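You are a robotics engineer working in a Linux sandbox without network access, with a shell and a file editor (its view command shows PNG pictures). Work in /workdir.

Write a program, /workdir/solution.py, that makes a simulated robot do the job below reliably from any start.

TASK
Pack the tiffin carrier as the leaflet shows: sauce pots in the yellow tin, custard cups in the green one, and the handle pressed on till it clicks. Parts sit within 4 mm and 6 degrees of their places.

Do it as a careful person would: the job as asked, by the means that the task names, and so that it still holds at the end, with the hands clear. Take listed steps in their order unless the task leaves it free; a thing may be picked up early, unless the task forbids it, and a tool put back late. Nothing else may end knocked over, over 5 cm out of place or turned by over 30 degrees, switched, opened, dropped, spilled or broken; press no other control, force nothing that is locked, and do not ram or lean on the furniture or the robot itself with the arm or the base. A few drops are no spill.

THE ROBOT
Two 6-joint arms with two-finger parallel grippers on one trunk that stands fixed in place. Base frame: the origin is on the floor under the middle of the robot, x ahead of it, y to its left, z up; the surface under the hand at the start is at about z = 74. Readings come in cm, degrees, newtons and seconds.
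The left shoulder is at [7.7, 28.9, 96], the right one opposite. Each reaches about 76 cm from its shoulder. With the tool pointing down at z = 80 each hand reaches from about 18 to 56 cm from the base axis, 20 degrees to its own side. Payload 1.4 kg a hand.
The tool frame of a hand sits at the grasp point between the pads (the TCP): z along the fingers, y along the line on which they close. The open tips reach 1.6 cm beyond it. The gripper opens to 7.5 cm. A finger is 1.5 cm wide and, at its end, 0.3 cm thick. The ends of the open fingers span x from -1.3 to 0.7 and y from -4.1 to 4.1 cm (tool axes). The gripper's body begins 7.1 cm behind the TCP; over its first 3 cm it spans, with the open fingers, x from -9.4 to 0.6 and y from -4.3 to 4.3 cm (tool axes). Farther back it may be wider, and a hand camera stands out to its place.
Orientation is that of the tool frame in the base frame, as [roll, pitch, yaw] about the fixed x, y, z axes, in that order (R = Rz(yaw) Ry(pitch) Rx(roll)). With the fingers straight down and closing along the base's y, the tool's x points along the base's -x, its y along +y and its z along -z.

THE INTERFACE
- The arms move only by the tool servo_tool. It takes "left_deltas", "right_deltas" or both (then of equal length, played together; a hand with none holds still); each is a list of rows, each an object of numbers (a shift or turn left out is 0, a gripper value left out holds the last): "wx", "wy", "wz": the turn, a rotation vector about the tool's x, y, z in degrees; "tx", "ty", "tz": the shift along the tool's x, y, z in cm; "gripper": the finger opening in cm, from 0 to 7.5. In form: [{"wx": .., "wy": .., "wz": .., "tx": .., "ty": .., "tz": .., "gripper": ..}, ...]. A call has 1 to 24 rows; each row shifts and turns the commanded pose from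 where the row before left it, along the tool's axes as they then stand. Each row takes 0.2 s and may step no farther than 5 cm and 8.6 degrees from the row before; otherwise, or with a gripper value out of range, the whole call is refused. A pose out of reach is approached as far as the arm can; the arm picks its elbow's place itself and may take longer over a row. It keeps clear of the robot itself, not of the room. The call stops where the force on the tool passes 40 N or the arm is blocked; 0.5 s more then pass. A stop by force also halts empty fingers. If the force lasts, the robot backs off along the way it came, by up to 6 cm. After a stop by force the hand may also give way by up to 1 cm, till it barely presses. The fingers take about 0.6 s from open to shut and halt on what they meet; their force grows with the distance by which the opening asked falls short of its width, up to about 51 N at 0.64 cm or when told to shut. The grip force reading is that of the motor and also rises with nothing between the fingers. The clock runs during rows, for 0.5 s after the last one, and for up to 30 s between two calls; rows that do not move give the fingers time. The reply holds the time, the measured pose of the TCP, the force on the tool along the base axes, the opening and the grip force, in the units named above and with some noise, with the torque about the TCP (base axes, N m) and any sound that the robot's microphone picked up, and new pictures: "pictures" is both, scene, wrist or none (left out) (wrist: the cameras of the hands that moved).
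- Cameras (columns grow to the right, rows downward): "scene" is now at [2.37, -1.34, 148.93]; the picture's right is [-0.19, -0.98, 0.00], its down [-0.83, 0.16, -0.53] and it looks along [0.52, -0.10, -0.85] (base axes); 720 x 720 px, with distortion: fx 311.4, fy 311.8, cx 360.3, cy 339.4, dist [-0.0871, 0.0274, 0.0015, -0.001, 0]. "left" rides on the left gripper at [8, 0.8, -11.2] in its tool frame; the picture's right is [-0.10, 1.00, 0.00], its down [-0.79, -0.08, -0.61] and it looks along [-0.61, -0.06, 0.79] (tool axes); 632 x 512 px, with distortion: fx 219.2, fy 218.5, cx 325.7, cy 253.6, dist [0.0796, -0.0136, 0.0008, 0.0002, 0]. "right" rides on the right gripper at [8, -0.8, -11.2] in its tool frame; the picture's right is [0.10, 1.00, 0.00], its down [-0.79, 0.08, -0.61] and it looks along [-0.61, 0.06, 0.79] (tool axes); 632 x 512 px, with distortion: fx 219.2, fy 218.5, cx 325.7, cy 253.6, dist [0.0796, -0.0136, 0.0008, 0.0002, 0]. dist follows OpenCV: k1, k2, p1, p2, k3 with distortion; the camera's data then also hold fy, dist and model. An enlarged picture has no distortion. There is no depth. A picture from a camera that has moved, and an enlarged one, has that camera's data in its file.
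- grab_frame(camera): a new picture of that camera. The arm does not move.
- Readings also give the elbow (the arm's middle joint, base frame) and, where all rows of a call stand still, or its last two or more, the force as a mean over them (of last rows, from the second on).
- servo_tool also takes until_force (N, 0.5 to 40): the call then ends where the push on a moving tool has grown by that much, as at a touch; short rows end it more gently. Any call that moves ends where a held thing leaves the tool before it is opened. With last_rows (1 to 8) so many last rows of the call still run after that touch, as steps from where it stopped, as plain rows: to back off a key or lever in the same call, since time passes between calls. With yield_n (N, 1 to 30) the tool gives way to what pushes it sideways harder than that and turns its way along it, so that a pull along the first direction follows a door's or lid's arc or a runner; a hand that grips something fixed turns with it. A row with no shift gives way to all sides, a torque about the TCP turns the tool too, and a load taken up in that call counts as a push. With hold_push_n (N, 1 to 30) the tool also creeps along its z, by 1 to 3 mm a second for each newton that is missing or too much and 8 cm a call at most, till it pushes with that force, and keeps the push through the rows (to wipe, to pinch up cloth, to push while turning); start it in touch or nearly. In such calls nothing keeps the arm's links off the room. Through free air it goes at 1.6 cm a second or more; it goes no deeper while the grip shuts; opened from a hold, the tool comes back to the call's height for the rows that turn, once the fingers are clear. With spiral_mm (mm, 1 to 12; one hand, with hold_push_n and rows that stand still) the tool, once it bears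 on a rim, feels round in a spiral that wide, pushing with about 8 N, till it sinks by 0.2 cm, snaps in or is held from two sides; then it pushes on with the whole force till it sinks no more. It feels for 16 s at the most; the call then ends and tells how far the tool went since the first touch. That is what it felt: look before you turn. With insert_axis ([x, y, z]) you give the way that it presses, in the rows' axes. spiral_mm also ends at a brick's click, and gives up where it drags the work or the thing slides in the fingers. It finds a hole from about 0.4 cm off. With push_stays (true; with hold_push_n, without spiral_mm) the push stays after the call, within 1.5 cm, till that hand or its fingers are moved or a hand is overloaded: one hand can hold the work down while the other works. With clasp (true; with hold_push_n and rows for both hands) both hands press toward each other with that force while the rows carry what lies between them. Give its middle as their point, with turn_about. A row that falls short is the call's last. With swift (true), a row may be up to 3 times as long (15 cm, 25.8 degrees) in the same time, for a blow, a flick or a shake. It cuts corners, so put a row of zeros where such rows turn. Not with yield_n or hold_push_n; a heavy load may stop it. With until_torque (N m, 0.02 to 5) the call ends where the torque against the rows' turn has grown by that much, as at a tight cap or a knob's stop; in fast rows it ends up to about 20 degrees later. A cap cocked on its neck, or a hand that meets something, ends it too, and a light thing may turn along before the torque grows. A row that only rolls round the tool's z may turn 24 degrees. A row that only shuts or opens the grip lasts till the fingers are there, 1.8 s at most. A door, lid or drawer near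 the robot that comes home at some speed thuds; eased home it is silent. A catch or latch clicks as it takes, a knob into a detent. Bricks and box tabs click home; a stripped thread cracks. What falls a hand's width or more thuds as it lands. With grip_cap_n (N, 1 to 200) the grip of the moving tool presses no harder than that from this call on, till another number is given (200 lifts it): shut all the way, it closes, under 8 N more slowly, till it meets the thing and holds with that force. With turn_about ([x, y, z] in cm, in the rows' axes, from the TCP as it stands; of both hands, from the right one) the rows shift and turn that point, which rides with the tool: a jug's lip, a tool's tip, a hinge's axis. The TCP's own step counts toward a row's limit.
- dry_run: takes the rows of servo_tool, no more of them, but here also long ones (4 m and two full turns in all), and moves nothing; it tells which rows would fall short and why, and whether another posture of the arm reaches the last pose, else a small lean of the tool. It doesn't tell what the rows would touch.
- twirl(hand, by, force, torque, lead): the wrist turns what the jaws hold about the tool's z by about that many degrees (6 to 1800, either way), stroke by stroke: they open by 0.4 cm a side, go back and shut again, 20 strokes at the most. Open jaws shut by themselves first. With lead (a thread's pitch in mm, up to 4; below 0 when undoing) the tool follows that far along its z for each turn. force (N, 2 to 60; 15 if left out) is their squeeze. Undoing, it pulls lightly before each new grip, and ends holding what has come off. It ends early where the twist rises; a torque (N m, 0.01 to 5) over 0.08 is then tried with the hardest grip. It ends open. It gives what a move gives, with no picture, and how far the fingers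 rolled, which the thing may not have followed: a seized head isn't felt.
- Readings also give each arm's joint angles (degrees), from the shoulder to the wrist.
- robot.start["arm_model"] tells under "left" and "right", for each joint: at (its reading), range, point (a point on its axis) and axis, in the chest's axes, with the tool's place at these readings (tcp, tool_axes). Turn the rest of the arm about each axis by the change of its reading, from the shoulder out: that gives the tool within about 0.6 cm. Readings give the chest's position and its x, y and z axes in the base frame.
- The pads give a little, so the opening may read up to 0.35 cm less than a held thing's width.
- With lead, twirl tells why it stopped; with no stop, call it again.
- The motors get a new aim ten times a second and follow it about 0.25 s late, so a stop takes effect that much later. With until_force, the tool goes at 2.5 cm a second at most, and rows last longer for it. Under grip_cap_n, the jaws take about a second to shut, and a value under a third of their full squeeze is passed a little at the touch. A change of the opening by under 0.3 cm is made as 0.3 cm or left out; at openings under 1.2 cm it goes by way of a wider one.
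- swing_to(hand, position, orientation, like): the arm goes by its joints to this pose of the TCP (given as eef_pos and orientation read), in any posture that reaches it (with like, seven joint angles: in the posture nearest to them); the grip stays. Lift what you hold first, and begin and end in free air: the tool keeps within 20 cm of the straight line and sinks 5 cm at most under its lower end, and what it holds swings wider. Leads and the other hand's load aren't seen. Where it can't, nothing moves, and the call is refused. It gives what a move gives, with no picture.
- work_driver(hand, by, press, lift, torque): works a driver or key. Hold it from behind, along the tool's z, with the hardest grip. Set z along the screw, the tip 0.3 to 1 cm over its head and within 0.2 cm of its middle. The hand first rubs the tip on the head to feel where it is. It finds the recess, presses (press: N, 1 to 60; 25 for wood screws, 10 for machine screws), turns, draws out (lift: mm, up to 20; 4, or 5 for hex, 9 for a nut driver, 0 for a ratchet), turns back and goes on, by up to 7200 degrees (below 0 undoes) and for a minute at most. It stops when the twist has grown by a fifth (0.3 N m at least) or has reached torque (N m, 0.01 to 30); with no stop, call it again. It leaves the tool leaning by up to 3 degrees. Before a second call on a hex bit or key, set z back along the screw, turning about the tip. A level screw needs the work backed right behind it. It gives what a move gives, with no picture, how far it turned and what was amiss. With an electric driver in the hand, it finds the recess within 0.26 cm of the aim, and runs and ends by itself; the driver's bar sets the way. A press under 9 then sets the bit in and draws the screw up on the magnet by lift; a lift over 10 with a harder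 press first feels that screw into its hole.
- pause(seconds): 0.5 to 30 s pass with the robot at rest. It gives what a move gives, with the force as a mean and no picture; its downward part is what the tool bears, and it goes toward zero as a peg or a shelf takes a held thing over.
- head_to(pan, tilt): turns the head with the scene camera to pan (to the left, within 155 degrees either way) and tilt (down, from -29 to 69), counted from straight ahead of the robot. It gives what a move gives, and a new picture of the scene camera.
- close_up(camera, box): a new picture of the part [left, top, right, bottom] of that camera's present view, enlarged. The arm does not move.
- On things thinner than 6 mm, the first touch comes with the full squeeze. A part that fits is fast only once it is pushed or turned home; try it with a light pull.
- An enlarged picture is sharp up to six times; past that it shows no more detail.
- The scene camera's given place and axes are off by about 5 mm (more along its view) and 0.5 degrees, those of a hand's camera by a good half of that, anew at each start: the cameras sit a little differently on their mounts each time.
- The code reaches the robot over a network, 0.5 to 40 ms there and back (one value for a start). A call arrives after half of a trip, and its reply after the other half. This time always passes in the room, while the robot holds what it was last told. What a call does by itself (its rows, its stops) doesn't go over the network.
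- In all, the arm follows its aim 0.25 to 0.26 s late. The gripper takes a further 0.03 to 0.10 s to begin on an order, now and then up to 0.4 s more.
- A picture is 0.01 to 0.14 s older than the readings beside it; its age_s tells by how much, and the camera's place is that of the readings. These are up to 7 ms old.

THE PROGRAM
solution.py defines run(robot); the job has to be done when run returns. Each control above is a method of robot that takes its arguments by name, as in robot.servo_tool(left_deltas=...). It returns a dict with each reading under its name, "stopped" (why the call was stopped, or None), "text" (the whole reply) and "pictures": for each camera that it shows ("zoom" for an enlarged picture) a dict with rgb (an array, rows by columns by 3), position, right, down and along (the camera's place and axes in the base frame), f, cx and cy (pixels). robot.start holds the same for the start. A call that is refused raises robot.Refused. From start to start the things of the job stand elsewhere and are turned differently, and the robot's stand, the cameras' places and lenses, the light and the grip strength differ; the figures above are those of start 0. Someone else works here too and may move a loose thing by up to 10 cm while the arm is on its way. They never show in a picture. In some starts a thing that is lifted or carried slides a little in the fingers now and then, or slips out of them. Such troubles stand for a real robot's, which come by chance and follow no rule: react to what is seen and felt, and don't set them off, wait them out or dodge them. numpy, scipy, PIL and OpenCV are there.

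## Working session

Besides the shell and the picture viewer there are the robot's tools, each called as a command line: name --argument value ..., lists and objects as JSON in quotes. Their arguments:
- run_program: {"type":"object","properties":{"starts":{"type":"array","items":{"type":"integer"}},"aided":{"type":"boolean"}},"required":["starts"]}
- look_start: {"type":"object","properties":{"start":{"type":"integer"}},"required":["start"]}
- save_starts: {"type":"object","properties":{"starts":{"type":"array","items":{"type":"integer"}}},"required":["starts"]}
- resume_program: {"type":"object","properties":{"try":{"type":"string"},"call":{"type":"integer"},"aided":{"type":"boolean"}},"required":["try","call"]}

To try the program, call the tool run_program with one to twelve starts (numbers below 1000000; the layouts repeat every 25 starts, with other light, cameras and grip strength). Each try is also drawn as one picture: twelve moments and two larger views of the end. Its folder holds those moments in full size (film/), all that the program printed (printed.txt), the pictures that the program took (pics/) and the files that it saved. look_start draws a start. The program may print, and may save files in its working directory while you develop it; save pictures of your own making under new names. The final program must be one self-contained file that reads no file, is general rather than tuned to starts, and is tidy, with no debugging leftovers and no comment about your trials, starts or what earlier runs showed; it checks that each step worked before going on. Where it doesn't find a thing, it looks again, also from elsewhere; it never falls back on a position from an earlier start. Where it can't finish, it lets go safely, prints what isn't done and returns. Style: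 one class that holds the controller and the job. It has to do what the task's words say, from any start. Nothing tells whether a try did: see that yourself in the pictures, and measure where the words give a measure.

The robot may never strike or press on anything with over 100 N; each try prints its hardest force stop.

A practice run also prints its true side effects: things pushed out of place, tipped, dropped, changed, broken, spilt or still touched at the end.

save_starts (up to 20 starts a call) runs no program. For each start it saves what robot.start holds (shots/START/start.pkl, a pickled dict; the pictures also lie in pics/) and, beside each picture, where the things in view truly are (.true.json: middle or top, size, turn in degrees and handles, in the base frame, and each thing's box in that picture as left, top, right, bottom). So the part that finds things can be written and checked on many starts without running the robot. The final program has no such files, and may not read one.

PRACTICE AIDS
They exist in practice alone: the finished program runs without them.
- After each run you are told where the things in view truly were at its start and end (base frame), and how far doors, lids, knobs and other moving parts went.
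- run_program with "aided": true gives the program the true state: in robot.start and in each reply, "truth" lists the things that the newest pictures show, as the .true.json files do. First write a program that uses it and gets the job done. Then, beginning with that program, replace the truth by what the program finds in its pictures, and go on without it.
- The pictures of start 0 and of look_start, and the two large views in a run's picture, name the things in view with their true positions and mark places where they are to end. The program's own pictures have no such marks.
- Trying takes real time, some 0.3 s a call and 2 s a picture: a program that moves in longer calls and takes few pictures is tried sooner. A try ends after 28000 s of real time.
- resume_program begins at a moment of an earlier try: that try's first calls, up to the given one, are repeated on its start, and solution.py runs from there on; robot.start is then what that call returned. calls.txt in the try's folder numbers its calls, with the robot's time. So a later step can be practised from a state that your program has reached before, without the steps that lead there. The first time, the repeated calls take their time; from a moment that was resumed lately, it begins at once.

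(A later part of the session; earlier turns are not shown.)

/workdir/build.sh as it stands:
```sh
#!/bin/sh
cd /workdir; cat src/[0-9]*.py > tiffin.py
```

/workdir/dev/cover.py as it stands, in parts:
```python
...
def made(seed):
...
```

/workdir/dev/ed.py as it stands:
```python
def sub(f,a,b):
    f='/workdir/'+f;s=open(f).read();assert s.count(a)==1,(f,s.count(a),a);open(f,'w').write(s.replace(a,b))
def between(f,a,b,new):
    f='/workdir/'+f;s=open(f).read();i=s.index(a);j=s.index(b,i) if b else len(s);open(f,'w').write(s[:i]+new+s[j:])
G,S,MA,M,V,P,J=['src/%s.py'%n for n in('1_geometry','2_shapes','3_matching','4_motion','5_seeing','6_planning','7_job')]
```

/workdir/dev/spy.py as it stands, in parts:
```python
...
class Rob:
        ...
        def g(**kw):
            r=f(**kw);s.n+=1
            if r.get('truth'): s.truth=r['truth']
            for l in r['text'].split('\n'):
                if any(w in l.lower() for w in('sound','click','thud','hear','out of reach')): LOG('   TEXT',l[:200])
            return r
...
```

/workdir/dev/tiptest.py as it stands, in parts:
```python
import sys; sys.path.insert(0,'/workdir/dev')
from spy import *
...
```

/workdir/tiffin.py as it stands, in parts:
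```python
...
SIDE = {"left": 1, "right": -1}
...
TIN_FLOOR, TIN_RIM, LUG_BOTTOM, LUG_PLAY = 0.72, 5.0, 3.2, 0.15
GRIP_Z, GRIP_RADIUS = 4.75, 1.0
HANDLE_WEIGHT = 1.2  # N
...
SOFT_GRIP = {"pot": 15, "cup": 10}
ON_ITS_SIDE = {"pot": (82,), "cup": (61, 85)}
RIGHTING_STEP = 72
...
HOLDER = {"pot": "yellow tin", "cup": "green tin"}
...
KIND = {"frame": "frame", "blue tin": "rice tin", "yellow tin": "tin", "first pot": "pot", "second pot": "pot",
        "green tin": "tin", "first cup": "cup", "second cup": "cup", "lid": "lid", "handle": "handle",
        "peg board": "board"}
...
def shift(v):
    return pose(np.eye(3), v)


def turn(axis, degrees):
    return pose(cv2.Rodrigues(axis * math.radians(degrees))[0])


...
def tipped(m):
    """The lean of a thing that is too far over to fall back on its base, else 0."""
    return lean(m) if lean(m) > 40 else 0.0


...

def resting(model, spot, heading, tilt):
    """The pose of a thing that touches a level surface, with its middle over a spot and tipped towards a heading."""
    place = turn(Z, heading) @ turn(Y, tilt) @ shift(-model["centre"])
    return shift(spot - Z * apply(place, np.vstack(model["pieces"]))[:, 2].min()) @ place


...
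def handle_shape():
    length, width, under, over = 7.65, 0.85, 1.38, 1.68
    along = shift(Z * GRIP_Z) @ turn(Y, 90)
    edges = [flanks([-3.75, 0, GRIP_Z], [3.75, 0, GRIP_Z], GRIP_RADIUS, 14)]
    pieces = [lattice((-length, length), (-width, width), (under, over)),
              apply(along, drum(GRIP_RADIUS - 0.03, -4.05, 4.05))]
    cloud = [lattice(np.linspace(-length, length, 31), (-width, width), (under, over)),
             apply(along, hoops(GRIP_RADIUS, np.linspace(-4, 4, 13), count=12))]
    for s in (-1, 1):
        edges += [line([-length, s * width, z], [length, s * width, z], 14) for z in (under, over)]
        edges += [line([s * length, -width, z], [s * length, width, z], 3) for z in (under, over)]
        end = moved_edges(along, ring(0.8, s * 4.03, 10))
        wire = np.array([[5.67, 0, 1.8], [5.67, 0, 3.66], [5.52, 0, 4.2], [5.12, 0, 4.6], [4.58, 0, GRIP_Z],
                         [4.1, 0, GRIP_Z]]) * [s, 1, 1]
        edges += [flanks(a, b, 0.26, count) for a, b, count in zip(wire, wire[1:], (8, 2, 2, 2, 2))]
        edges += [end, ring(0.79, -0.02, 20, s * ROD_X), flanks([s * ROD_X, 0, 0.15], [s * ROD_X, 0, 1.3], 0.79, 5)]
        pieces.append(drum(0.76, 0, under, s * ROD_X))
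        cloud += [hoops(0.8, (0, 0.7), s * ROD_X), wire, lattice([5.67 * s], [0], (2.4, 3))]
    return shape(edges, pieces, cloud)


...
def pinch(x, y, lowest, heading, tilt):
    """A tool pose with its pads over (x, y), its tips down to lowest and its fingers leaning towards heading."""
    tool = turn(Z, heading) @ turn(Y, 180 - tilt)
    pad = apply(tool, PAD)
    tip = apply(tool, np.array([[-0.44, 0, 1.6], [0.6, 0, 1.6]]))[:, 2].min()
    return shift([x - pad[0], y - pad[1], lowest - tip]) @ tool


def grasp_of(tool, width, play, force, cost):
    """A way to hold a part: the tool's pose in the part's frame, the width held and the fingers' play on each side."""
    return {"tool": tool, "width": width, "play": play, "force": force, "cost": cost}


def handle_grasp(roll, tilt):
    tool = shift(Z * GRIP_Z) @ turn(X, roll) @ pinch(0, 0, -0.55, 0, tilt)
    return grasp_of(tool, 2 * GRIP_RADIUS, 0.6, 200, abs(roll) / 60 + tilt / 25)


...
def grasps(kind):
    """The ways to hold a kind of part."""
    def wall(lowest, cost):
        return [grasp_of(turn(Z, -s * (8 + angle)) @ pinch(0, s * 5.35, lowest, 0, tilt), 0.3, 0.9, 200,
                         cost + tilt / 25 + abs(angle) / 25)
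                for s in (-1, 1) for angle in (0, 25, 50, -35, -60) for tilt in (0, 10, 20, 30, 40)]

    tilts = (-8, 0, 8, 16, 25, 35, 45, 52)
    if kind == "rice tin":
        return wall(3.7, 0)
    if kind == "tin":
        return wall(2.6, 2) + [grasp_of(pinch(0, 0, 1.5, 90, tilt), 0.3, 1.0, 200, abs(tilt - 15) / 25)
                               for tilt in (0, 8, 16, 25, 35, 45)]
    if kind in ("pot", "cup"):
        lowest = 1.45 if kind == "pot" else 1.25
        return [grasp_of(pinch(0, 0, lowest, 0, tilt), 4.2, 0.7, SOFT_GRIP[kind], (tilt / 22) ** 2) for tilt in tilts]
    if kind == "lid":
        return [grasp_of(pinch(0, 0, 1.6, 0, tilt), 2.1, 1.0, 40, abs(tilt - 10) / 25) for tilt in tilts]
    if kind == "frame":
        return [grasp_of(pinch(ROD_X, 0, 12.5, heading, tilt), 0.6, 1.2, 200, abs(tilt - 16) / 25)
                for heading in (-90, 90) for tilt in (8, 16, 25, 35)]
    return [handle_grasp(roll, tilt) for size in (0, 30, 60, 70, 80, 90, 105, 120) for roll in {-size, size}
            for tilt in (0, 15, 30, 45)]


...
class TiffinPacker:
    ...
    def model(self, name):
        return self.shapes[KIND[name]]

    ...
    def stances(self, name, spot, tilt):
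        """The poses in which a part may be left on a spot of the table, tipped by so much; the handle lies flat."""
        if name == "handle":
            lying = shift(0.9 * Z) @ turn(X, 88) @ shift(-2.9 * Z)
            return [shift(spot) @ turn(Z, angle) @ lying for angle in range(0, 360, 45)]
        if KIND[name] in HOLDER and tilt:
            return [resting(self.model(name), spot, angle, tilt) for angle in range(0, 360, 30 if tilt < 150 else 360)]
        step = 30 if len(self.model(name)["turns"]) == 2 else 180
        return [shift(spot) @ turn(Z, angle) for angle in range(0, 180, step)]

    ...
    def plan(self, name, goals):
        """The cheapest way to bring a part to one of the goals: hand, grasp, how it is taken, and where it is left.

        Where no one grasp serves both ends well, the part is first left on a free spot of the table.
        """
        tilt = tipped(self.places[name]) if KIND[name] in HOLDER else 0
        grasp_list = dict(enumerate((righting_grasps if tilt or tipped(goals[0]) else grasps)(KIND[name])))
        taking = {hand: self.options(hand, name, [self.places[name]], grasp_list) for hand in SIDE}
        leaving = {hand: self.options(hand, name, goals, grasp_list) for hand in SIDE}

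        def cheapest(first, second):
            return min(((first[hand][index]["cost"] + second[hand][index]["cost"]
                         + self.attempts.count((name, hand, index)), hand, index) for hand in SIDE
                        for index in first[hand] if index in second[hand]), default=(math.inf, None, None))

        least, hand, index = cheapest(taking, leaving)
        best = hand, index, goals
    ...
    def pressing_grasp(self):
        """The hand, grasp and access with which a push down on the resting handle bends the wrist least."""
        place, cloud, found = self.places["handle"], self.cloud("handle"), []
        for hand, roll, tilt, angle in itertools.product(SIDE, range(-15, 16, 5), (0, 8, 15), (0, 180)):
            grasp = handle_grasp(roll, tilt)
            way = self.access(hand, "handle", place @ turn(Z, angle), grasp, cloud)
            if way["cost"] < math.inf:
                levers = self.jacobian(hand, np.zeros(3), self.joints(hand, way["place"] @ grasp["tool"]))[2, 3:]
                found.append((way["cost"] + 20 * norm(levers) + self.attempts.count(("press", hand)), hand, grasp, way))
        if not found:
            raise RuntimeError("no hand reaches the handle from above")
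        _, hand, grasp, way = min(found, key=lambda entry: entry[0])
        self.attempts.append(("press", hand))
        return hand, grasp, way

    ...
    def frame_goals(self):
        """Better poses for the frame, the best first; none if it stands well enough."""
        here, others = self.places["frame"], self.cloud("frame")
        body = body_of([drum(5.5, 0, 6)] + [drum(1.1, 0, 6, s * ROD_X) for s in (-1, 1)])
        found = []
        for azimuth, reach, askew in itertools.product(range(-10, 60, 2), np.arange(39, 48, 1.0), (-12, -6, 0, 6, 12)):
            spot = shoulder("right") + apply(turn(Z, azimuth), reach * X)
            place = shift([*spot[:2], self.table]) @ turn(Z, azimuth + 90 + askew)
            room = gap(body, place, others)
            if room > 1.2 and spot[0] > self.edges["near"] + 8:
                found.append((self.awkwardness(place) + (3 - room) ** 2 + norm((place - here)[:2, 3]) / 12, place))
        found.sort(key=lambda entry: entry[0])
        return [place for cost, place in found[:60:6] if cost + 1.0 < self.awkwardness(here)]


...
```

```bash
cd /workdir; cat > /tmp/e1.py <<'E'
import sys;sys.path.insert(0,'/workdir/dev')
from ed import *
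sub(S,'''def resting(model, spot, heading, tilt):
    """The pose of a thing that touches a level surface, with its middle over a spot and tipped towards a heading."""
    place = turn(Z, heading) @ turn(Y, tilt) @ shift(-model["centre"])
''','''def resting(model, spot, heading, tilt, axis=Y):
    """The pose of a thing that touches a level surface with its middle over a spot, tipped about one of its axes."""
    place = turn(Z, heading) @ turn(axis, tilt) @ shift(-model["centre"])
''')
sub(S,'''    return [handle_grasp(roll, tilt) for size in (0, 30, 60, 70, 80, 90, 105, 120) for roll in {-size, size}
            for tilt in (0, 15, 30, 45)]
''','''    by_the_bar = [grasp_of(shift(Z * BAR_Z) @ turn(X, roll) @ pinch(0, 0, -0.5, 0, tilt), 0.3, 0.7, 200, 3 + tilt / 25)
                  for roll in (-90, 90) for tilt in (0, 15, 30, 45)]
    return [handle_grasp(roll, tilt) for size in (0, 30, 60, 70, 80, 90, 105, 120) for roll in {-size, size}
            for tilt in (0, 15, 30, 45)] + by_the_bar
''')
sub(S,'''    length, width, under, over = 7.65, 0.85, 1.38, 1.68
''','''    length, width, under, over = 7.65, 0.85, BAR_Z - 0.15, BAR_Z + 0.15
''')
sub(G,'''GRIP_Z, GRIP_RADIUS = 4.75, 1.0''','''BAR_Z, GRIP_Z, GRIP_RADIUS = 1.53, 4.75, 1.0''')
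sub(G,'''ON_ITS_SIDE = {"pot": (82,), "cup": (61, 85)}''','''ON_ITS_SIDE = {"pot": (82,), "cup": (61, 85), "handle": (88,)}''')
sub(P,'''        """The poses in which a part may be left on a spot of the table, tipped by so much; the handle lies flat."""
        if name == "handle":
            lying = shift(0.9 * Z) @ turn(X, 88) @ shift(-2.9 * Z)
            return [shift(spot) @ turn(Z, angle) @ lying for angle in range(0, 360, 45)]
''','''        """The poses in which a part may be left on a spot of the table, tipped by so much; the handle also flat."""
        if name == "handle":
            rolls = ON_ITS_SIDE[name] + (tilt,) * bool(tilt > 95)
            return [resting(self.model(name), spot, angle, roll, X) for roll in rolls for angle in range(0, 360, 45)]
''')
sub(P,'''        tilt = tipped(self.places[name]) if KIND[name] in HOLDER else 0
        grasp_list = dict(enumerate((righting_grasps if tilt or tipped(goals[0]) else grasps)(KIND[name])))
''','''        tilt = tipped(self.places[name])
        righting = KIND[name] in HOLDER and (tilt or tipped(goals[0]))
        grasp_list = dict(enumerate((righting_grasps if righting else grasps)(KIND[name])))
''')
sub(P,'''itertools.product(SIDE, range(-15, 16, 5), (0, 8, 15), (0, 180)):''','''itertools.product(SIDE, range(-25, 26, 5), (0, 8, 15, 25), (0, 180)):''')
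sub(P,'''itertools.product(range(-10, 60, 2), np.arange(39, 48, 1.0), (-12, -6, 0, 6, 12)):''','''itertools.product(range(-20, 66, 2), range(35, 51), range(-18, 19, 6)):''')
E
python3 /tmp/e1.py; ./build.sh; awk 'length>120' tiffin.py; cd dev; python3 - <<'E'
from cover import *
p=made(0);print((t.shift(0.9 * t.Z) @ t.turn(t.X, 88) @ t.shift(-2.9 * t.Z)).round(2),t.resting(p.model('handle'),np.zeros(3),0,88,t.X).round(2))
t0=time.time();p.frame_goals();print(time.time()-t0)
E
python3 cover.py x 21 51 61 94 101 107 137 145 124 1 4 8 17
```

```text
[[ 1.    0.    0.    0.  ]
 [ 0.    0.03 -1.    2.9 ]
 [ 0.    1.    0.03  0.8 ]
 [ 0.    0.    0.    1.  ]] [[ 1.    0.    0.    0.  ]
 [ 0.    0.03 -1.    2.86]
 [ 0.    1.    0.03  0.8 ]
 [ 0.    0.    0.    1.  ]]
0.4108259677886963
21 13 25 ['hard handle 10']
51 15 37 []
61 16 60 ['dare handle 0.2']
94 15 30 ['dare handle 0.4', 'hard handle 12']
101 13 40 ['dare handle 0.2']
107 16 53 ['dare handle 0.2', 'hard handle 9']
137 13 31 ['dare handle 0.4', 'hard handle 7']
145 12 18 []
124 12 28 ['hard second cup 8']
1 14 29 ['hard handle 6']
4 13 23 ['hard handle 6']
8 15 32 []
17 15 40 []
```

```bash
cd /workdir; cat > dev/force1.py <<'E'
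import sys; sys.path.insert(0,'/workdir/dev')
import spy
from spy import t,np
plain=t.grasps
class Forced(spy.Spy):
    def plan(s,name,goals):
        first=not any(a[0]==name for a in s.attempts)
        def odd(kind):
            G=plain(kind)
            if not first: return G
            if kind=='handle': return [dict(g,cost=g['cost']+(0 if g['width']<1 else 40)) for g in G]
            if kind in('tin','rice tin'): return [dict(g,cost=g['cost']+(0 if abs(g['tool'][0,3])>2 else 12)) for g in G]
            return G
        t.grasps=odd
        try: return super().plan(name,goals)
        finally: t.grasps=plain
def run(robot): spy.run(robot,Forced)
E
cp dev/force1.py solution.py
```

```text
(no output)
```

run_program --starts '[43,42,40,38]' --aided true

```text
start 43: the program ran to its end; ended at 615 s after 515 calls; force stops 0; side effects: none; picture: runs/045_start43/film.png
truly, at the start (base frame, cm): carrier frame middle [38.9, -1.1, 82.8], turned -33.0 degrees; blue tin middle [58.0, -1.5, 76.5], turned -86.0 degrees; yellow tin middle [62.5, 15.0, 76.5], turned -171.0 degrees; green tin middle [40.0, -20.1, 76.5], turned -25.0 degrees; sauce pot middle [42.3, 32.6, 75.4], turned -20.0 degrees; sauce pot middle [52.9, 40.0, 75.4], turned -8.0 degrees; custard cup middle [34.9, -36.2, 75.3], turned 43.0 degrees; custard cup middle [37.6, -55.8, 75.3], turned -116.0 degrees; cream lid middle [61.0, -22.6, 75.6], turned -130.0 degrees; carrier handle middle [57.1, -45.5, 75.6], turned 54.0 degrees; peg board middle [59.5, -39.1, 75.1], turned -115.0 degrees
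truly, at the end (base frame, cm): carrier frame middle [38.9, -1.1, 82.8], turned -33.0 degrees; blue tin middle [39.0, -1.2, 77.3], turned -33.0 degrees; yellow tin middle [39.1, -1.2, 81.8], turned 147.0 degrees; green tin middle [39.0, -1.1, 86.3], turned -33.0 degrees; sauce pot middle [36.8, 0.4, 81.4], turned -53.0 degrees; sauce pot middle [41.2, -2.6, 81.4], turned -72.0 degrees; custard cup middle [36.6, 0.3, 85.8], turned 25.0 degrees; cream lid middle [39.0, -1.2, 89.7], turned -84.0 degrees; carrier handle middle [38.9, -1.1, 93.2], turned 147.0 degrees
The tiffin carrier is packed.
packed 9

start 42: the program ran to its end; ended at 756 s after 565 calls; force stops 0; side effects: none; picture: runs/045_start42/film.png
truly, at the start (base frame, cm): carrier frame middle [48.0, -10.0, 82.8], turned -90.0 degrees; blue tin middle [37.2, 10.1, 76.5], turned -130.0 degrees; yellow tin middle [56.2, 8.3, 76.5], turned 176.0 degrees; green tin middle [37.9, -29.9, 76.5], turned 119.0 degrees; sauce pot middle [47.5, 26.4, 75.4], turned 100.0 degrees; sauce pot middle [62.0, 25.2, 75.4], turned -110.0 degrees; custard cup middle [43.9, -59.7, 75.3], turned 144.0 degrees; custard cup middle [44.9, -51.8, 75.3], turned -151.0 degrees; cream lid middle [54.5, -28.4, 75.6], turned 88.0 degrees; carrier handle middle [62.6, -53.9, 75.6], turned -80.0 degrees
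truly, at the end (base frame, cm): carrier frame middle [45.0, -11.0, 82.8], turned -65.0 degrees; blue tin middle [45.1, -11.0, 77.3], turned -66.0 degrees; yellow tin middle [45.1, -11.0, 81.8], turned 115.0 degrees; green tin middle [45.0, -10.9, 86.3], turned 115.0 degrees; sauce pot middle [43.9, -8.5, 81.4], turned 80.0 degrees; cream lid middle [45.1, -11.0, 89.7], turned 112.0 degrees; carrier handle middle [45.0, -11.0, 93.2], turned 115.0 degrees
The tiffin carrier is packed.
packed 9

start 40: the program ran to its end; ended at 667 s after 564 calls; force stops 0; side effects: none; picture: runs/045_start40/film.png
truly, at the start (base frame, cm): carrier frame middle [35.0, -2.5, 82.8], turned 85.0 degrees; blue tin middle [39.2, 20.2, 76.5], turned -96.0 degrees; yellow tin middle [61.5, 39.0, 76.5], turned -114.0 degrees; green tin middle [38.0, -21.4, 76.5], turned 163.0 degrees; sauce pot middle [57.9, 15.5, 75.4], turned -118.0 degrees; sauce pot middle [59.0, 4.6, 75.4], turned 123.0 degrees; custard cup middle [53.7, -51.3, 75.4], turned -67.0 degrees; custard cup middle [31.7, -38.2, 75.3], turned -105.0 degrees; cream lid middle [55.2, -21.9, 75.6], turned -12.0 degrees; carrier handle middle [58.4, -42.7, 74.9], turned -144.0 degrees; peg board middle [50.1, -38.5, 75.1], turned -64.0 degrees
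truly, at the end (base frame, cm): carrier frame middle [38.4, -2.3, 82.8], turned 130.0 degrees; blue tin middle [38.3, -2.1, 77.3], turned -49.0 degrees; yellow tin middle [38.4, -2.2, 81.8], turned 130.0 degrees; green tin middle [38.4, -2.2, 86.3], turned 130.0 degrees; sauce pot middle [40.1, -4.1, 81.4], turned 88.0 degrees; cream lid middle [38.3, -2.3, 89.7], turned 14.0 degrees; carrier handle middle [38.4, -2.3, 93.2], turned 130.0 degrees; peg board middle [50.1, -38.5, 75.1], turned -64.0 degrees
The tiffin carrier is packed.
packed 9

start 38: the program ran to its end; ended at 679 s after 585 calls; force stops 0; side effects: none; picture: runs/045_start38/film.png
truly, at the start (base frame, cm): carrier frame middle [32.7, -0.3, 82.8], turned 123.0 degrees; blue tin middle [29.9, 27.1, 76.5], turned -80.0 degrees; yellow tin middle [48.9, 27.5, 76.5], turned -115.0 degrees; green tin middle [33.2, -21.7, 76.5], turned -66.0 degrees; sauce pot middle [46.2, 46.8, 75.4], turned 32.0 degrees; sauce pot middle [30.7, 43.0, 75.4], turned -62.0 degrees; custard cup middle [52.1, -41.9, 75.3], turned 14.0 degrees; custard cup middle [62.7, -35.3, 75.3], turned -17.0 degrees; cream lid middle [51.1, -3.4, 75.6], turned -34.0 degrees; carrier handle middle [42.7, -40.7, 74.9], turned 46.0 degrees; peg board middle [52.0, -26.0, 75.1], turned -90.0 degrees
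truly, at the end (base frame, cm): carrier frame middle [36.3, 1.2, 82.8], turned 136.0 degrees; blue tin middle [36.3, 1.3, 77.3], turned -44.0 degrees; yellow tin middle [36.4, 1.3, 81.8], turned 136.0 degrees; green tin middle [36.4, 1.2, 86.3], turned -44.0 degrees; sauce pot middle [38.2, -0.6, 81.4], turned 124.0 degrees; sauce pot middle [34.5, 3.0, 81.4], turned -136.0 degrees; custard cup middle [34.4, 3.1, 85.8], turned -90.0 degrees; custard cup middle [38.2, -0.7, 85.8], turned 149.0 degrees; cream lid middle [36.5, 1.3, 89.7], turned -18.0 degrees; carrier handle middle [36.3, 1.2, 93.2], turned 136.0 degrees
The tiffin carrier is packed.
packed 9
```

```bash
cd /workdir; ./sm 045; ls; wc -l tiffin.py
```

```text
== runs/045_start38 12 plans 585   679s  The tiffin carrier is packed.
   TEXT heard: snap
== runs/045_start40 12 plans 564   667s  The tiffin carrier is packed.
201   229s TROUBLE the first pot is not where it was
   TEXT heard: snap
== runs/045_start42 14 plans 565   755s  The tiffin carrier is packed.
   TEXT heard: snap
== runs/045_start43 11 plans 515   614s  The tiffin carrier is packed.
 33    33s TROUBLE the blue tin is not where it was
   TEXT heard: snap
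__pycache__
build.sh
ctx
dev
lay
lg
mont.py
pics
runs
shots
sm
solution.py
src
src_bak025
src_bak026
src_bak029
src_bak034
src_bak038
src_bak042
start0
tiffin.py
1834 tiffin.py
```

```bash
cd /workdir; grep -h PLAN runs/045_start*/printed.txt | cut -c1-220; ./build.sh; cp tiffin.py solution.py; awk 'length>120' tiffin.py; python3 -c "import ast;ast.parse(open('solution.py').read())"; md5sum solution.py; cp -r src src_bak045
```

```text
8fdc3268a453670fa3b7d229ba0bc295  solution.py
```

```bash
cd /workdir; head -c 3000 runs/045_start43/printed.txt; cat sm; grep -c . runs/045_start4*/printed.txt
```

```text
The tiffin carrier is packed.
packed 9
#!/bin/sh
# sm RUNNUMBER : summary of troubles
for d in runs/$1_start*; do echo "== $d $(grep -c ' PLAN' $d/log.txt) plans $(tail -1 $d/log.txt | cut -c1-11) $(tail -2 $d/printed.txt | head -1)"; grep "NOT PACKED\|TROUBLE\|heard\|SEARCH\|Trace\|Error" $d/log.txt | cut -c1-150 | head -${2:-14}; done
runs/045_start40/printed.txt:2
runs/045_start42/printed.txt:2
runs/045_start43/printed.txt:2
```

run_program --starts '[19,20,21,22,23,24]'

```text
start 19: the program ran to its end; ended at 736 s after 619 calls; force stops 0; side effects: none; picture: runs/046_start19/film.png
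truly, at the start (base frame, cm): carrier frame middle [43.0, -0.2, 82.8], turned 123.0 degrees; blue tin middle [38.3, 21.0, 76.5], turned -86.0 degrees; yellow tin middle [54.9, 40.2, 76.5], turned 17.0 degrees; green tin middle [36.8, -19.8, 76.5], turned -6.0 degrees; sauce pot middle [35.2, 33.9, 75.4], turned 172.0 degrees; sauce pot middle [58.6, 12.8, 75.4], turned 91.0 degrees; custard cup middle [47.4, -34.6, 75.3], turned -13.0 degrees; custard cup middle [48.0, -44.0, 75.3], turned -114.0 degrees; cream lid middle [61.6, -1.9, 75.6], turned 163.0 degrees; carrier handle middle [35.1, -31.2, 74.9], turned -161.0 degrees; peg board middle [57.0, -26.0, 75.1], turned -90.0 degrees
truly, at the end (base frame, cm): carrier frame middle [40.8, -4.5, 82.8], turned 124.0 degrees; blue tin middle [40.8, -4.6, 77.3], turned -56.0 degrees; yellow tin middle [40.8, -4.6, 81.8], turned -57.0 degrees; green tin middle [40.9, -4.6, 86.3], turned -56.0 degrees; sauce pot middle [39.2, -2.5, 81.4], turned 100.0 degrees; sauce pot middle [42.4, -6.8, 81.4], turned 124.0 degrees; custard cup middle [42.3, -6.8, 85.8], turned 91.0 degrees; custard cup middle [39.3, -2.5, 85.8], turned -166.0 degrees; cream lid middle [40.9, -4.8, 89.7], turned 152.0 degrees; carrier handle middle [40.8, -4.5, 93.2], turned 124.0 degrees
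Trouble: the first cup is not where it was
Trouble: the right arm was stopped: stopped in row 6 (right hand): the held thing left the tool; the commanded pose is now the measured one
The tiffin carrier is packed.

start 20: the program ran to its end; ended at 765 s after 656 calls; force stops 0; side effects: none; picture: runs/046_start20/film.png
truly, at the start (base frame, cm): carrier frame middle [55.5, -9.1, 82.8], turned -175.0 degrees; blue tin middle [36.1, 5.0, 76.5], turned -4.0 degrees; yellow tin middle [58.6, 11.3, 76.5], turned 172.0 degrees; green tin middle [40.5, -26.2, 76.5], turned 93.0 degrees; sauce pot middle [39.0, 20.9, 75.4], turned -98.0 degrees; sauce pot middle [57.1, 26.8, 75.4], turned -49.0 degrees; custard cup middle [35.8, -12.8, 75.3], turned 92.0 degrees; custard cup middle [45.9, -57.1, 75.3], turned -73.0 degrees; cream lid middle [57.9, -24.6, 75.6], turned -93.0 degrees; carrier handle middle [56.7, -39.8, 76.1], turned 171.0 degrees; peg board middle [59.9, -40.5, 75.1], turned -76.0 degrees
truly, at the end (base frame, cm): carrier frame middle [46.3, -12.0, 82.8], turned 122.0 degrees; blue tin middle [46.4, -12.0, 77.3], turned -59.0 degrees; yellow tin middle [46.3, -12.0, 81.8], turned 121.0 degrees; green tin middle [46.3, -11.9, 86.3], turned 121.0 degrees; sauce pot middle [47.7, -14.3, 81.4], turned -111.0 degrees; custard cup middle [47.6, -14.1, 85.8], turned 90.0 degrees; cream lid middle [46.2, -12.0, 89.7], turned -77.0 degrees; carrier handle middle [46.3, -12.0, 93.2], turned 122.0 degrees
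The tiffin carrier is packed.

start 21: the program ran to its end; ended at 947 s after 770 calls; force stops 0; side effects: none; picture: runs/046_start21/film.png
truly, at the start (base frame, cm): carrier frame middle [38.0, -4.2, 82.8], turned 158.0 degrees; blue tin middle [39.8, 21.0, 76.5], turned 108.0 degrees; yellow tin middle [58.6, 17.1, 76.5], turned -91.0 degrees; green tin middle [59.6, -2.3, 76.5], turned -171.0 degrees; sauce pot middle [67.1, 34.8, 75.4], turned 44.0 degrees; sauce pot middle [44.7, 37.3, 75.4], turned 170.0 degrees; custard cup middle [33.8, -44.4, 75.3], turned 63.0 degrees; custard cup middle [42.8, -32.4, 75.3], turned -120.0 degrees; cream lid middle [50.5, -52.1, 75.6], turned 132.0 degrees; carrier handle middle [39.5, -13.7, 74.9], turned -23.0 degrees; peg board middle [57.0, -36.0, 75.1], turned -90.0 degrees
truly, at the end (base frame, cm): carrier frame middle [37.7, -0.5, 82.8], turned 133.0 degrees; blue tin middle [37.7, -0.4, 77.3], turned 132.0 degrees; yellow tin middle [37.7, -0.4, 81.8], turned -48.0 degrees; green tin middle [37.7, -0.5, 86.3], turned 132.0 degrees; sauce pot middle [39.5, -2.4, 81.4], turned 9.0 degrees; sauce pot middle [36.0, 1.5, 81.4], turned 101.0 degrees; cream lid middle [37.8, -0.4, 89.7], turned -150.0 degrees; carrier handle middle [37.7, -0.5, 93.2], turned 133.0 degrees
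Trouble: the second pot has slid too far in the fingers
Trouble: the right arm was stopped: stopped in row 6 (right hand): the held thing left the tool; the commanded pose is now the measured one
Trouble: the right arm was stopped: stopped in row 7 (right hand): the held thing left the tool; the commanded pose is now the measured one
The tiffin carrier is packed.

start 22: the program ran to its end; ended at 667 s after 574 calls; force stops 0; side effects: none; picture: runs/046_start22/film.png
truly, at the start (base frame, cm): carrier frame middle [52.5, 1.4, 82.8], turned 29.0 degrees; blue tin middle [31.3, 26.7, 76.5], turned 8.0 degrees; yellow tin middle [62.7, 39.8, 76.5], turned 123.0 degrees; green tin middle [32.5, -6.3, 76.5], turned -82.0 degrees; sauce pot middle [36.5, 7.8, 75.4], turned -2.0 degrees; sauce pot middle [48.6, 25.8, 75.4], turned -20.0 degrees; custard cup middle [38.9, -36.3, 75.3], turned -112.0 degrees; custard cup middle [37.4, -19.5, 75.3], turned -134.0 degrees; cream lid middle [48.7, -20.2, 75.6], turned 180.0 degrees; carrier handle middle [51.6, -40.6, 75.6], turned -43.0 degrees
truly, at the end (base frame, cm): carrier frame middle [45.4, -5.2, 82.8], turned 122.0 degrees; blue tin middle [45.5, -5.2, 77.3], turned -58.0 degrees; yellow tin middle [45.4, -5.3, 81.8], turned 121.0 degrees; green tin middle [45.4, -5.3, 86.3], turned -58.0 degrees; sauce pot middle [44.2, -2.9, 81.4], turned -106.0 degrees; sauce pot middle [46.9, -7.7, 81.4], turned -3.0 degrees; cream lid middle [45.4, -5.3, 89.7], turned -164.0 degrees; carrier handle middle [45.4, -5.2, 93.2], turned 122.0 degrees
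Trouble: the left arm cannot reach its aim
The tiffin carrier is packed.

start 23: the program ran to its end; ended at 791 s after 648 calls; force stops 0; side effects: none; picture: runs/046_start23/film.png
truly, at the start (base frame, cm): carrier frame middle [50.7, -6.6, 82.8], turned -93.0 degrees; blue tin middle [27.2, 19.6, 76.5], turned 89.0 degrees; yellow tin middle [55.3, 14.0, 76.5], turned -83.0 degrees; green tin middle [27.4, -35.1, 76.5], turned -90.0 degrees; sauce pot middle [31.6, -1.6, 75.4], turned -9.0 degrees; sauce pot middle [45.0, 17.6, 75.4], turned -177.0 degrees; custard cup middle [40.0, -13.7, 75.3], turned -82.0 degrees; custard cup middle [38.7, -31.8, 75.3], turned 138.0 degrees; cream lid middle [52.1, -24.3, 75.6], turned -134.0 degrees; carrier handle middle [58.6, -48.5, 75.7], turned -41.0 degrees; peg board middle [57.1, -43.7, 75.1], turned -88.0 degrees
truly, at the end (base frame, cm): carrier frame middle [42.3, -3.7, 82.8], turned -54.0 degrees; blue tin middle [42.3, -3.6, 77.3], turned 125.0 degrees; yellow tin middle [42.3, -3.7, 81.8], turned -55.0 degrees; green tin middle [42.2, -3.8, 86.3], turned 126.0 degrees; sauce pot middle [40.8, -1.7, 81.4], turned 146.0 degrees; sauce pot middle [43.8, -6.0, 81.4], turned -172.0 degrees; custard cup middle [43.7, -5.9, 85.8], turned -76.0 degrees; custard cup middle [40.7, -1.5, 85.8], turned -82.0 degrees; cream lid middle [42.1, -3.7, 89.7], turned -98.0 degrees; carrier handle middle [42.3, -3.7, 93.2], turned 126.0 degrees
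Trouble: the green tin is not where it was
Trouble: the frame is not where it was
The tiffin carrier is packed.

start 24: the program ran to its end; ended at 736 s after 596 calls; force stops 0; side effects: none; picture: runs/046_start24/film.png
truly, at the start (base frame, cm): carrier frame middle [44.5, -12.8, 82.8], turned -96.0 degrees; blue tin middle [36.6, 12.6, 76.5], turned -89.0 degrees; yellow tin middle [53.0, 6.1, 76.5], turned -84.0 degrees; green tin middle [29.4, -33.3, 76.5], turned -86.0 degrees; sauce pot middle [41.2, 25.0, 75.4], turned -145.0 degrees; sauce pot middle [64.6, 16.1, 75.4], turned -109.0 degrees; custard cup middle [33.4, -50.9, 75.3], turned -122.0 degrees; custard cup middle [41.8, -28.2, 75.3], turned -45.0 degrees; cream lid middle [59.2, -23.5, 75.6], turned 87.0 degrees; carrier handle middle [61.6, -46.5, 75.5], turned -4.0 degrees; peg board middle [54.2, -42.0, 75.1], turned -72.0 degrees; copper cooler middle [32.0, 75.6, 79.1], turned -90.0 degrees
truly, at the end (base frame, cm): carrier frame middle [45.3, -12.7, 82.8], turned -66.0 degrees; blue tin middle [45.4, -12.7, 77.3], turned -66.0 degrees; yellow tin middle [45.4, -12.7, 81.8], turned -66.0 degrees; green tin middle [45.3, -12.7, 86.3], turned -66.0 degrees; sauce pot middle [46.5, -15.2, 81.4], turned -136.0 degrees; cream lid middle [45.4, -12.5, 89.7], turned 107.0 degrees; carrier handle middle [45.3, -12.7, 93.2], turned -66.0 degrees
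Trouble: the blue tin is not where it was
Trouble: the right arm was stopped: stopped in row 8 (right hand): the held thing left the tool; the commanded pose is now the measured one
The tiffin carrier is packed.
```

View /workdir/runs/046_start21/film.png

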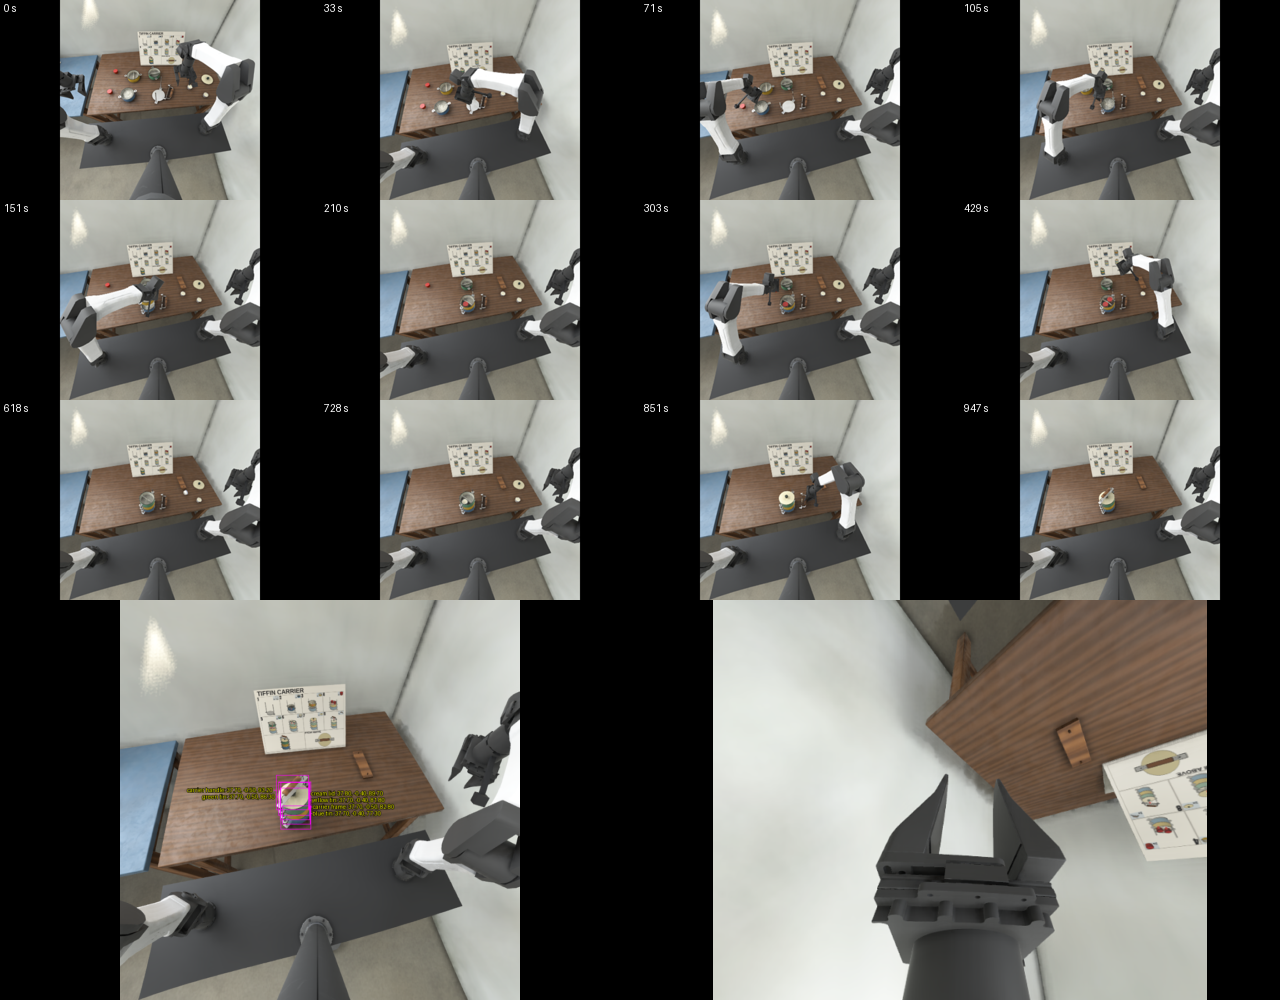

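View /workdir/runs/046_start24/film.png

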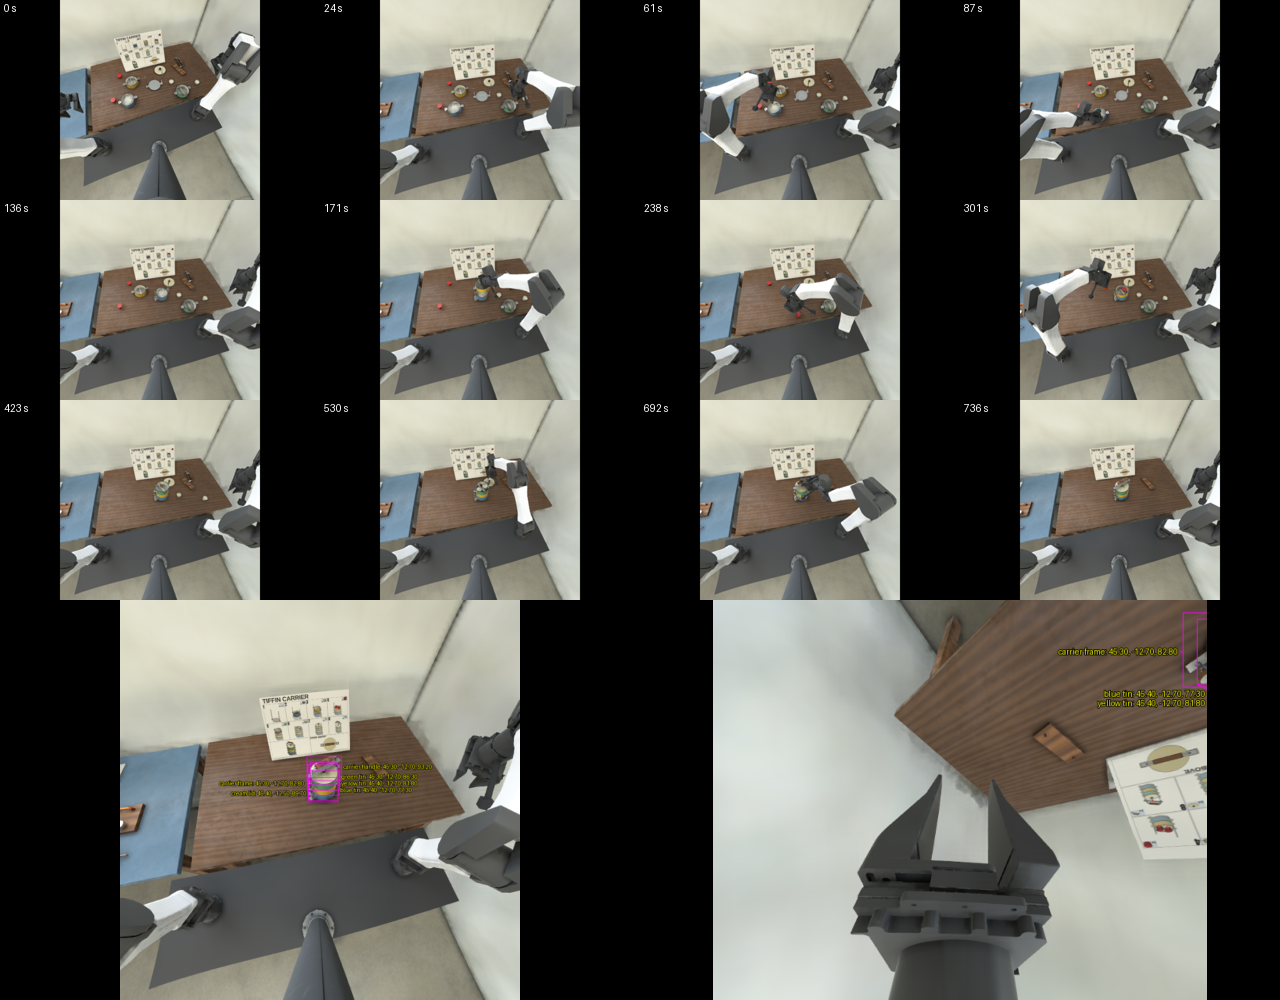

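```bash
cd /workdir; cat /tmp/tab.py; ls runs/046_start21 runs/046_start21/film; ls runs/046_start21/pics | wc -l; ls runs/046_start21/pics | tail -8
```

```text
import sys;sys.path.insert(0,'/workdir/dev')
from dbg import *
import glob
ims=[]
for d in sys.argv[1:]:
    zs=sorted(glob.glob(d+'/pics/*_zoom.png'))[:2]
    im=t.stitch([loadpic(z) for z in zs])['rgb'];im=cv2.resize(im,(960,500),interpolation=cv2.INTER_AREA)
    cv2.putText(im,d[-7:],(10,30),0,1,(255,255,0),2);ims.append(im)
if len(ims)%2: ims.append(0*ims[0])
cv2.imwrite('/tmp/m.png',np.vstack([np.hstack(ims[i:i+2]) for i in range(0,len(ims),2)])[...,::-1])
runs/046_start21:
calls.txt
film
film.png
pics
printed.txt
solution.py

runs/046_start21/film:
00_0s.png
01_33s.png
02_71s.png
03_105s.png
04_151s.png
05_210s.png
06_303s.png
07_429s.png
08_618s.png
09_728s.png
10_851s.png
11_947s.png
744
808_zoom.json
808_zoom.png
823_zoom.json
823_zoom.png
824_zoom.json
824_zoom.png
825_zoom.json
825_zoom.png
```

```bash
cd /workdir; python3 /tmp/tab.py runs/046_start19 runs/046_start20 runs/046_start21 runs/046_start22 runs/046_start23 runs/046_start24; sed -n '/def verify/,/def prepare/p' src/7_job.py
```

```text
    def verify(self, view, name):
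        """Measures how a part sits in the frame; one that sits badly no longer counts as packed."""
        self.unbook(name)
        self.refit_frame(view)
        slot = self.find_in_frame(view, name)
        if slot is None:
            del self.places[name]
            raise RuntimeError(f"the {name} is not in the carrier")
        found, tries = self.packed[name], [attempt[0] for attempt in self.attempts]
        offset = change(slot, found, self.model(name)["centre"])[:3]
        strict = name != "handle" and tries[-1:] == [name] and tries.count(name) <= 3
        most_offset = 0.27 if strict and name not in SEATS else 0.35
        most_lean = 1.2 if strict and name in SEATS else 3.5
        if norm(offset) < most_offset and lean(found) < most_lean or name == "handle" and self.clicked():
            if name in TINS:
                self.book(name, shift(np.clip(offset, -LUG_PLAY, LUG_PLAY) * [1, 1, 0]) @ slot)
            else:
                self.book(name, shift(slot[:3, 3] + offset * [1, 1, 0]) @ turn(Z, yaw(found)))
        else:
            self.unbook(name)

    def inspect(self):
        """Checks the uppermost parts in the frame, and whether a lost part has fallen into it."""
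        view = self.frame_view()
        for name in self.undone()[:1]:
            if name in self.missing() and any(attempt[0] == name for attempt in self.attempts):
                self.find_in_frame(view, name)
        top = STEPS[max([-1] + [STEPS.index(name) for name in self.packed])]
        for name in [name for name in self.packed if name == top or KIND[name] == KIND[top] in HOLDER]:
            self.verify(view, name)
        self.refit_frame(view)

    def prepare(self):
```

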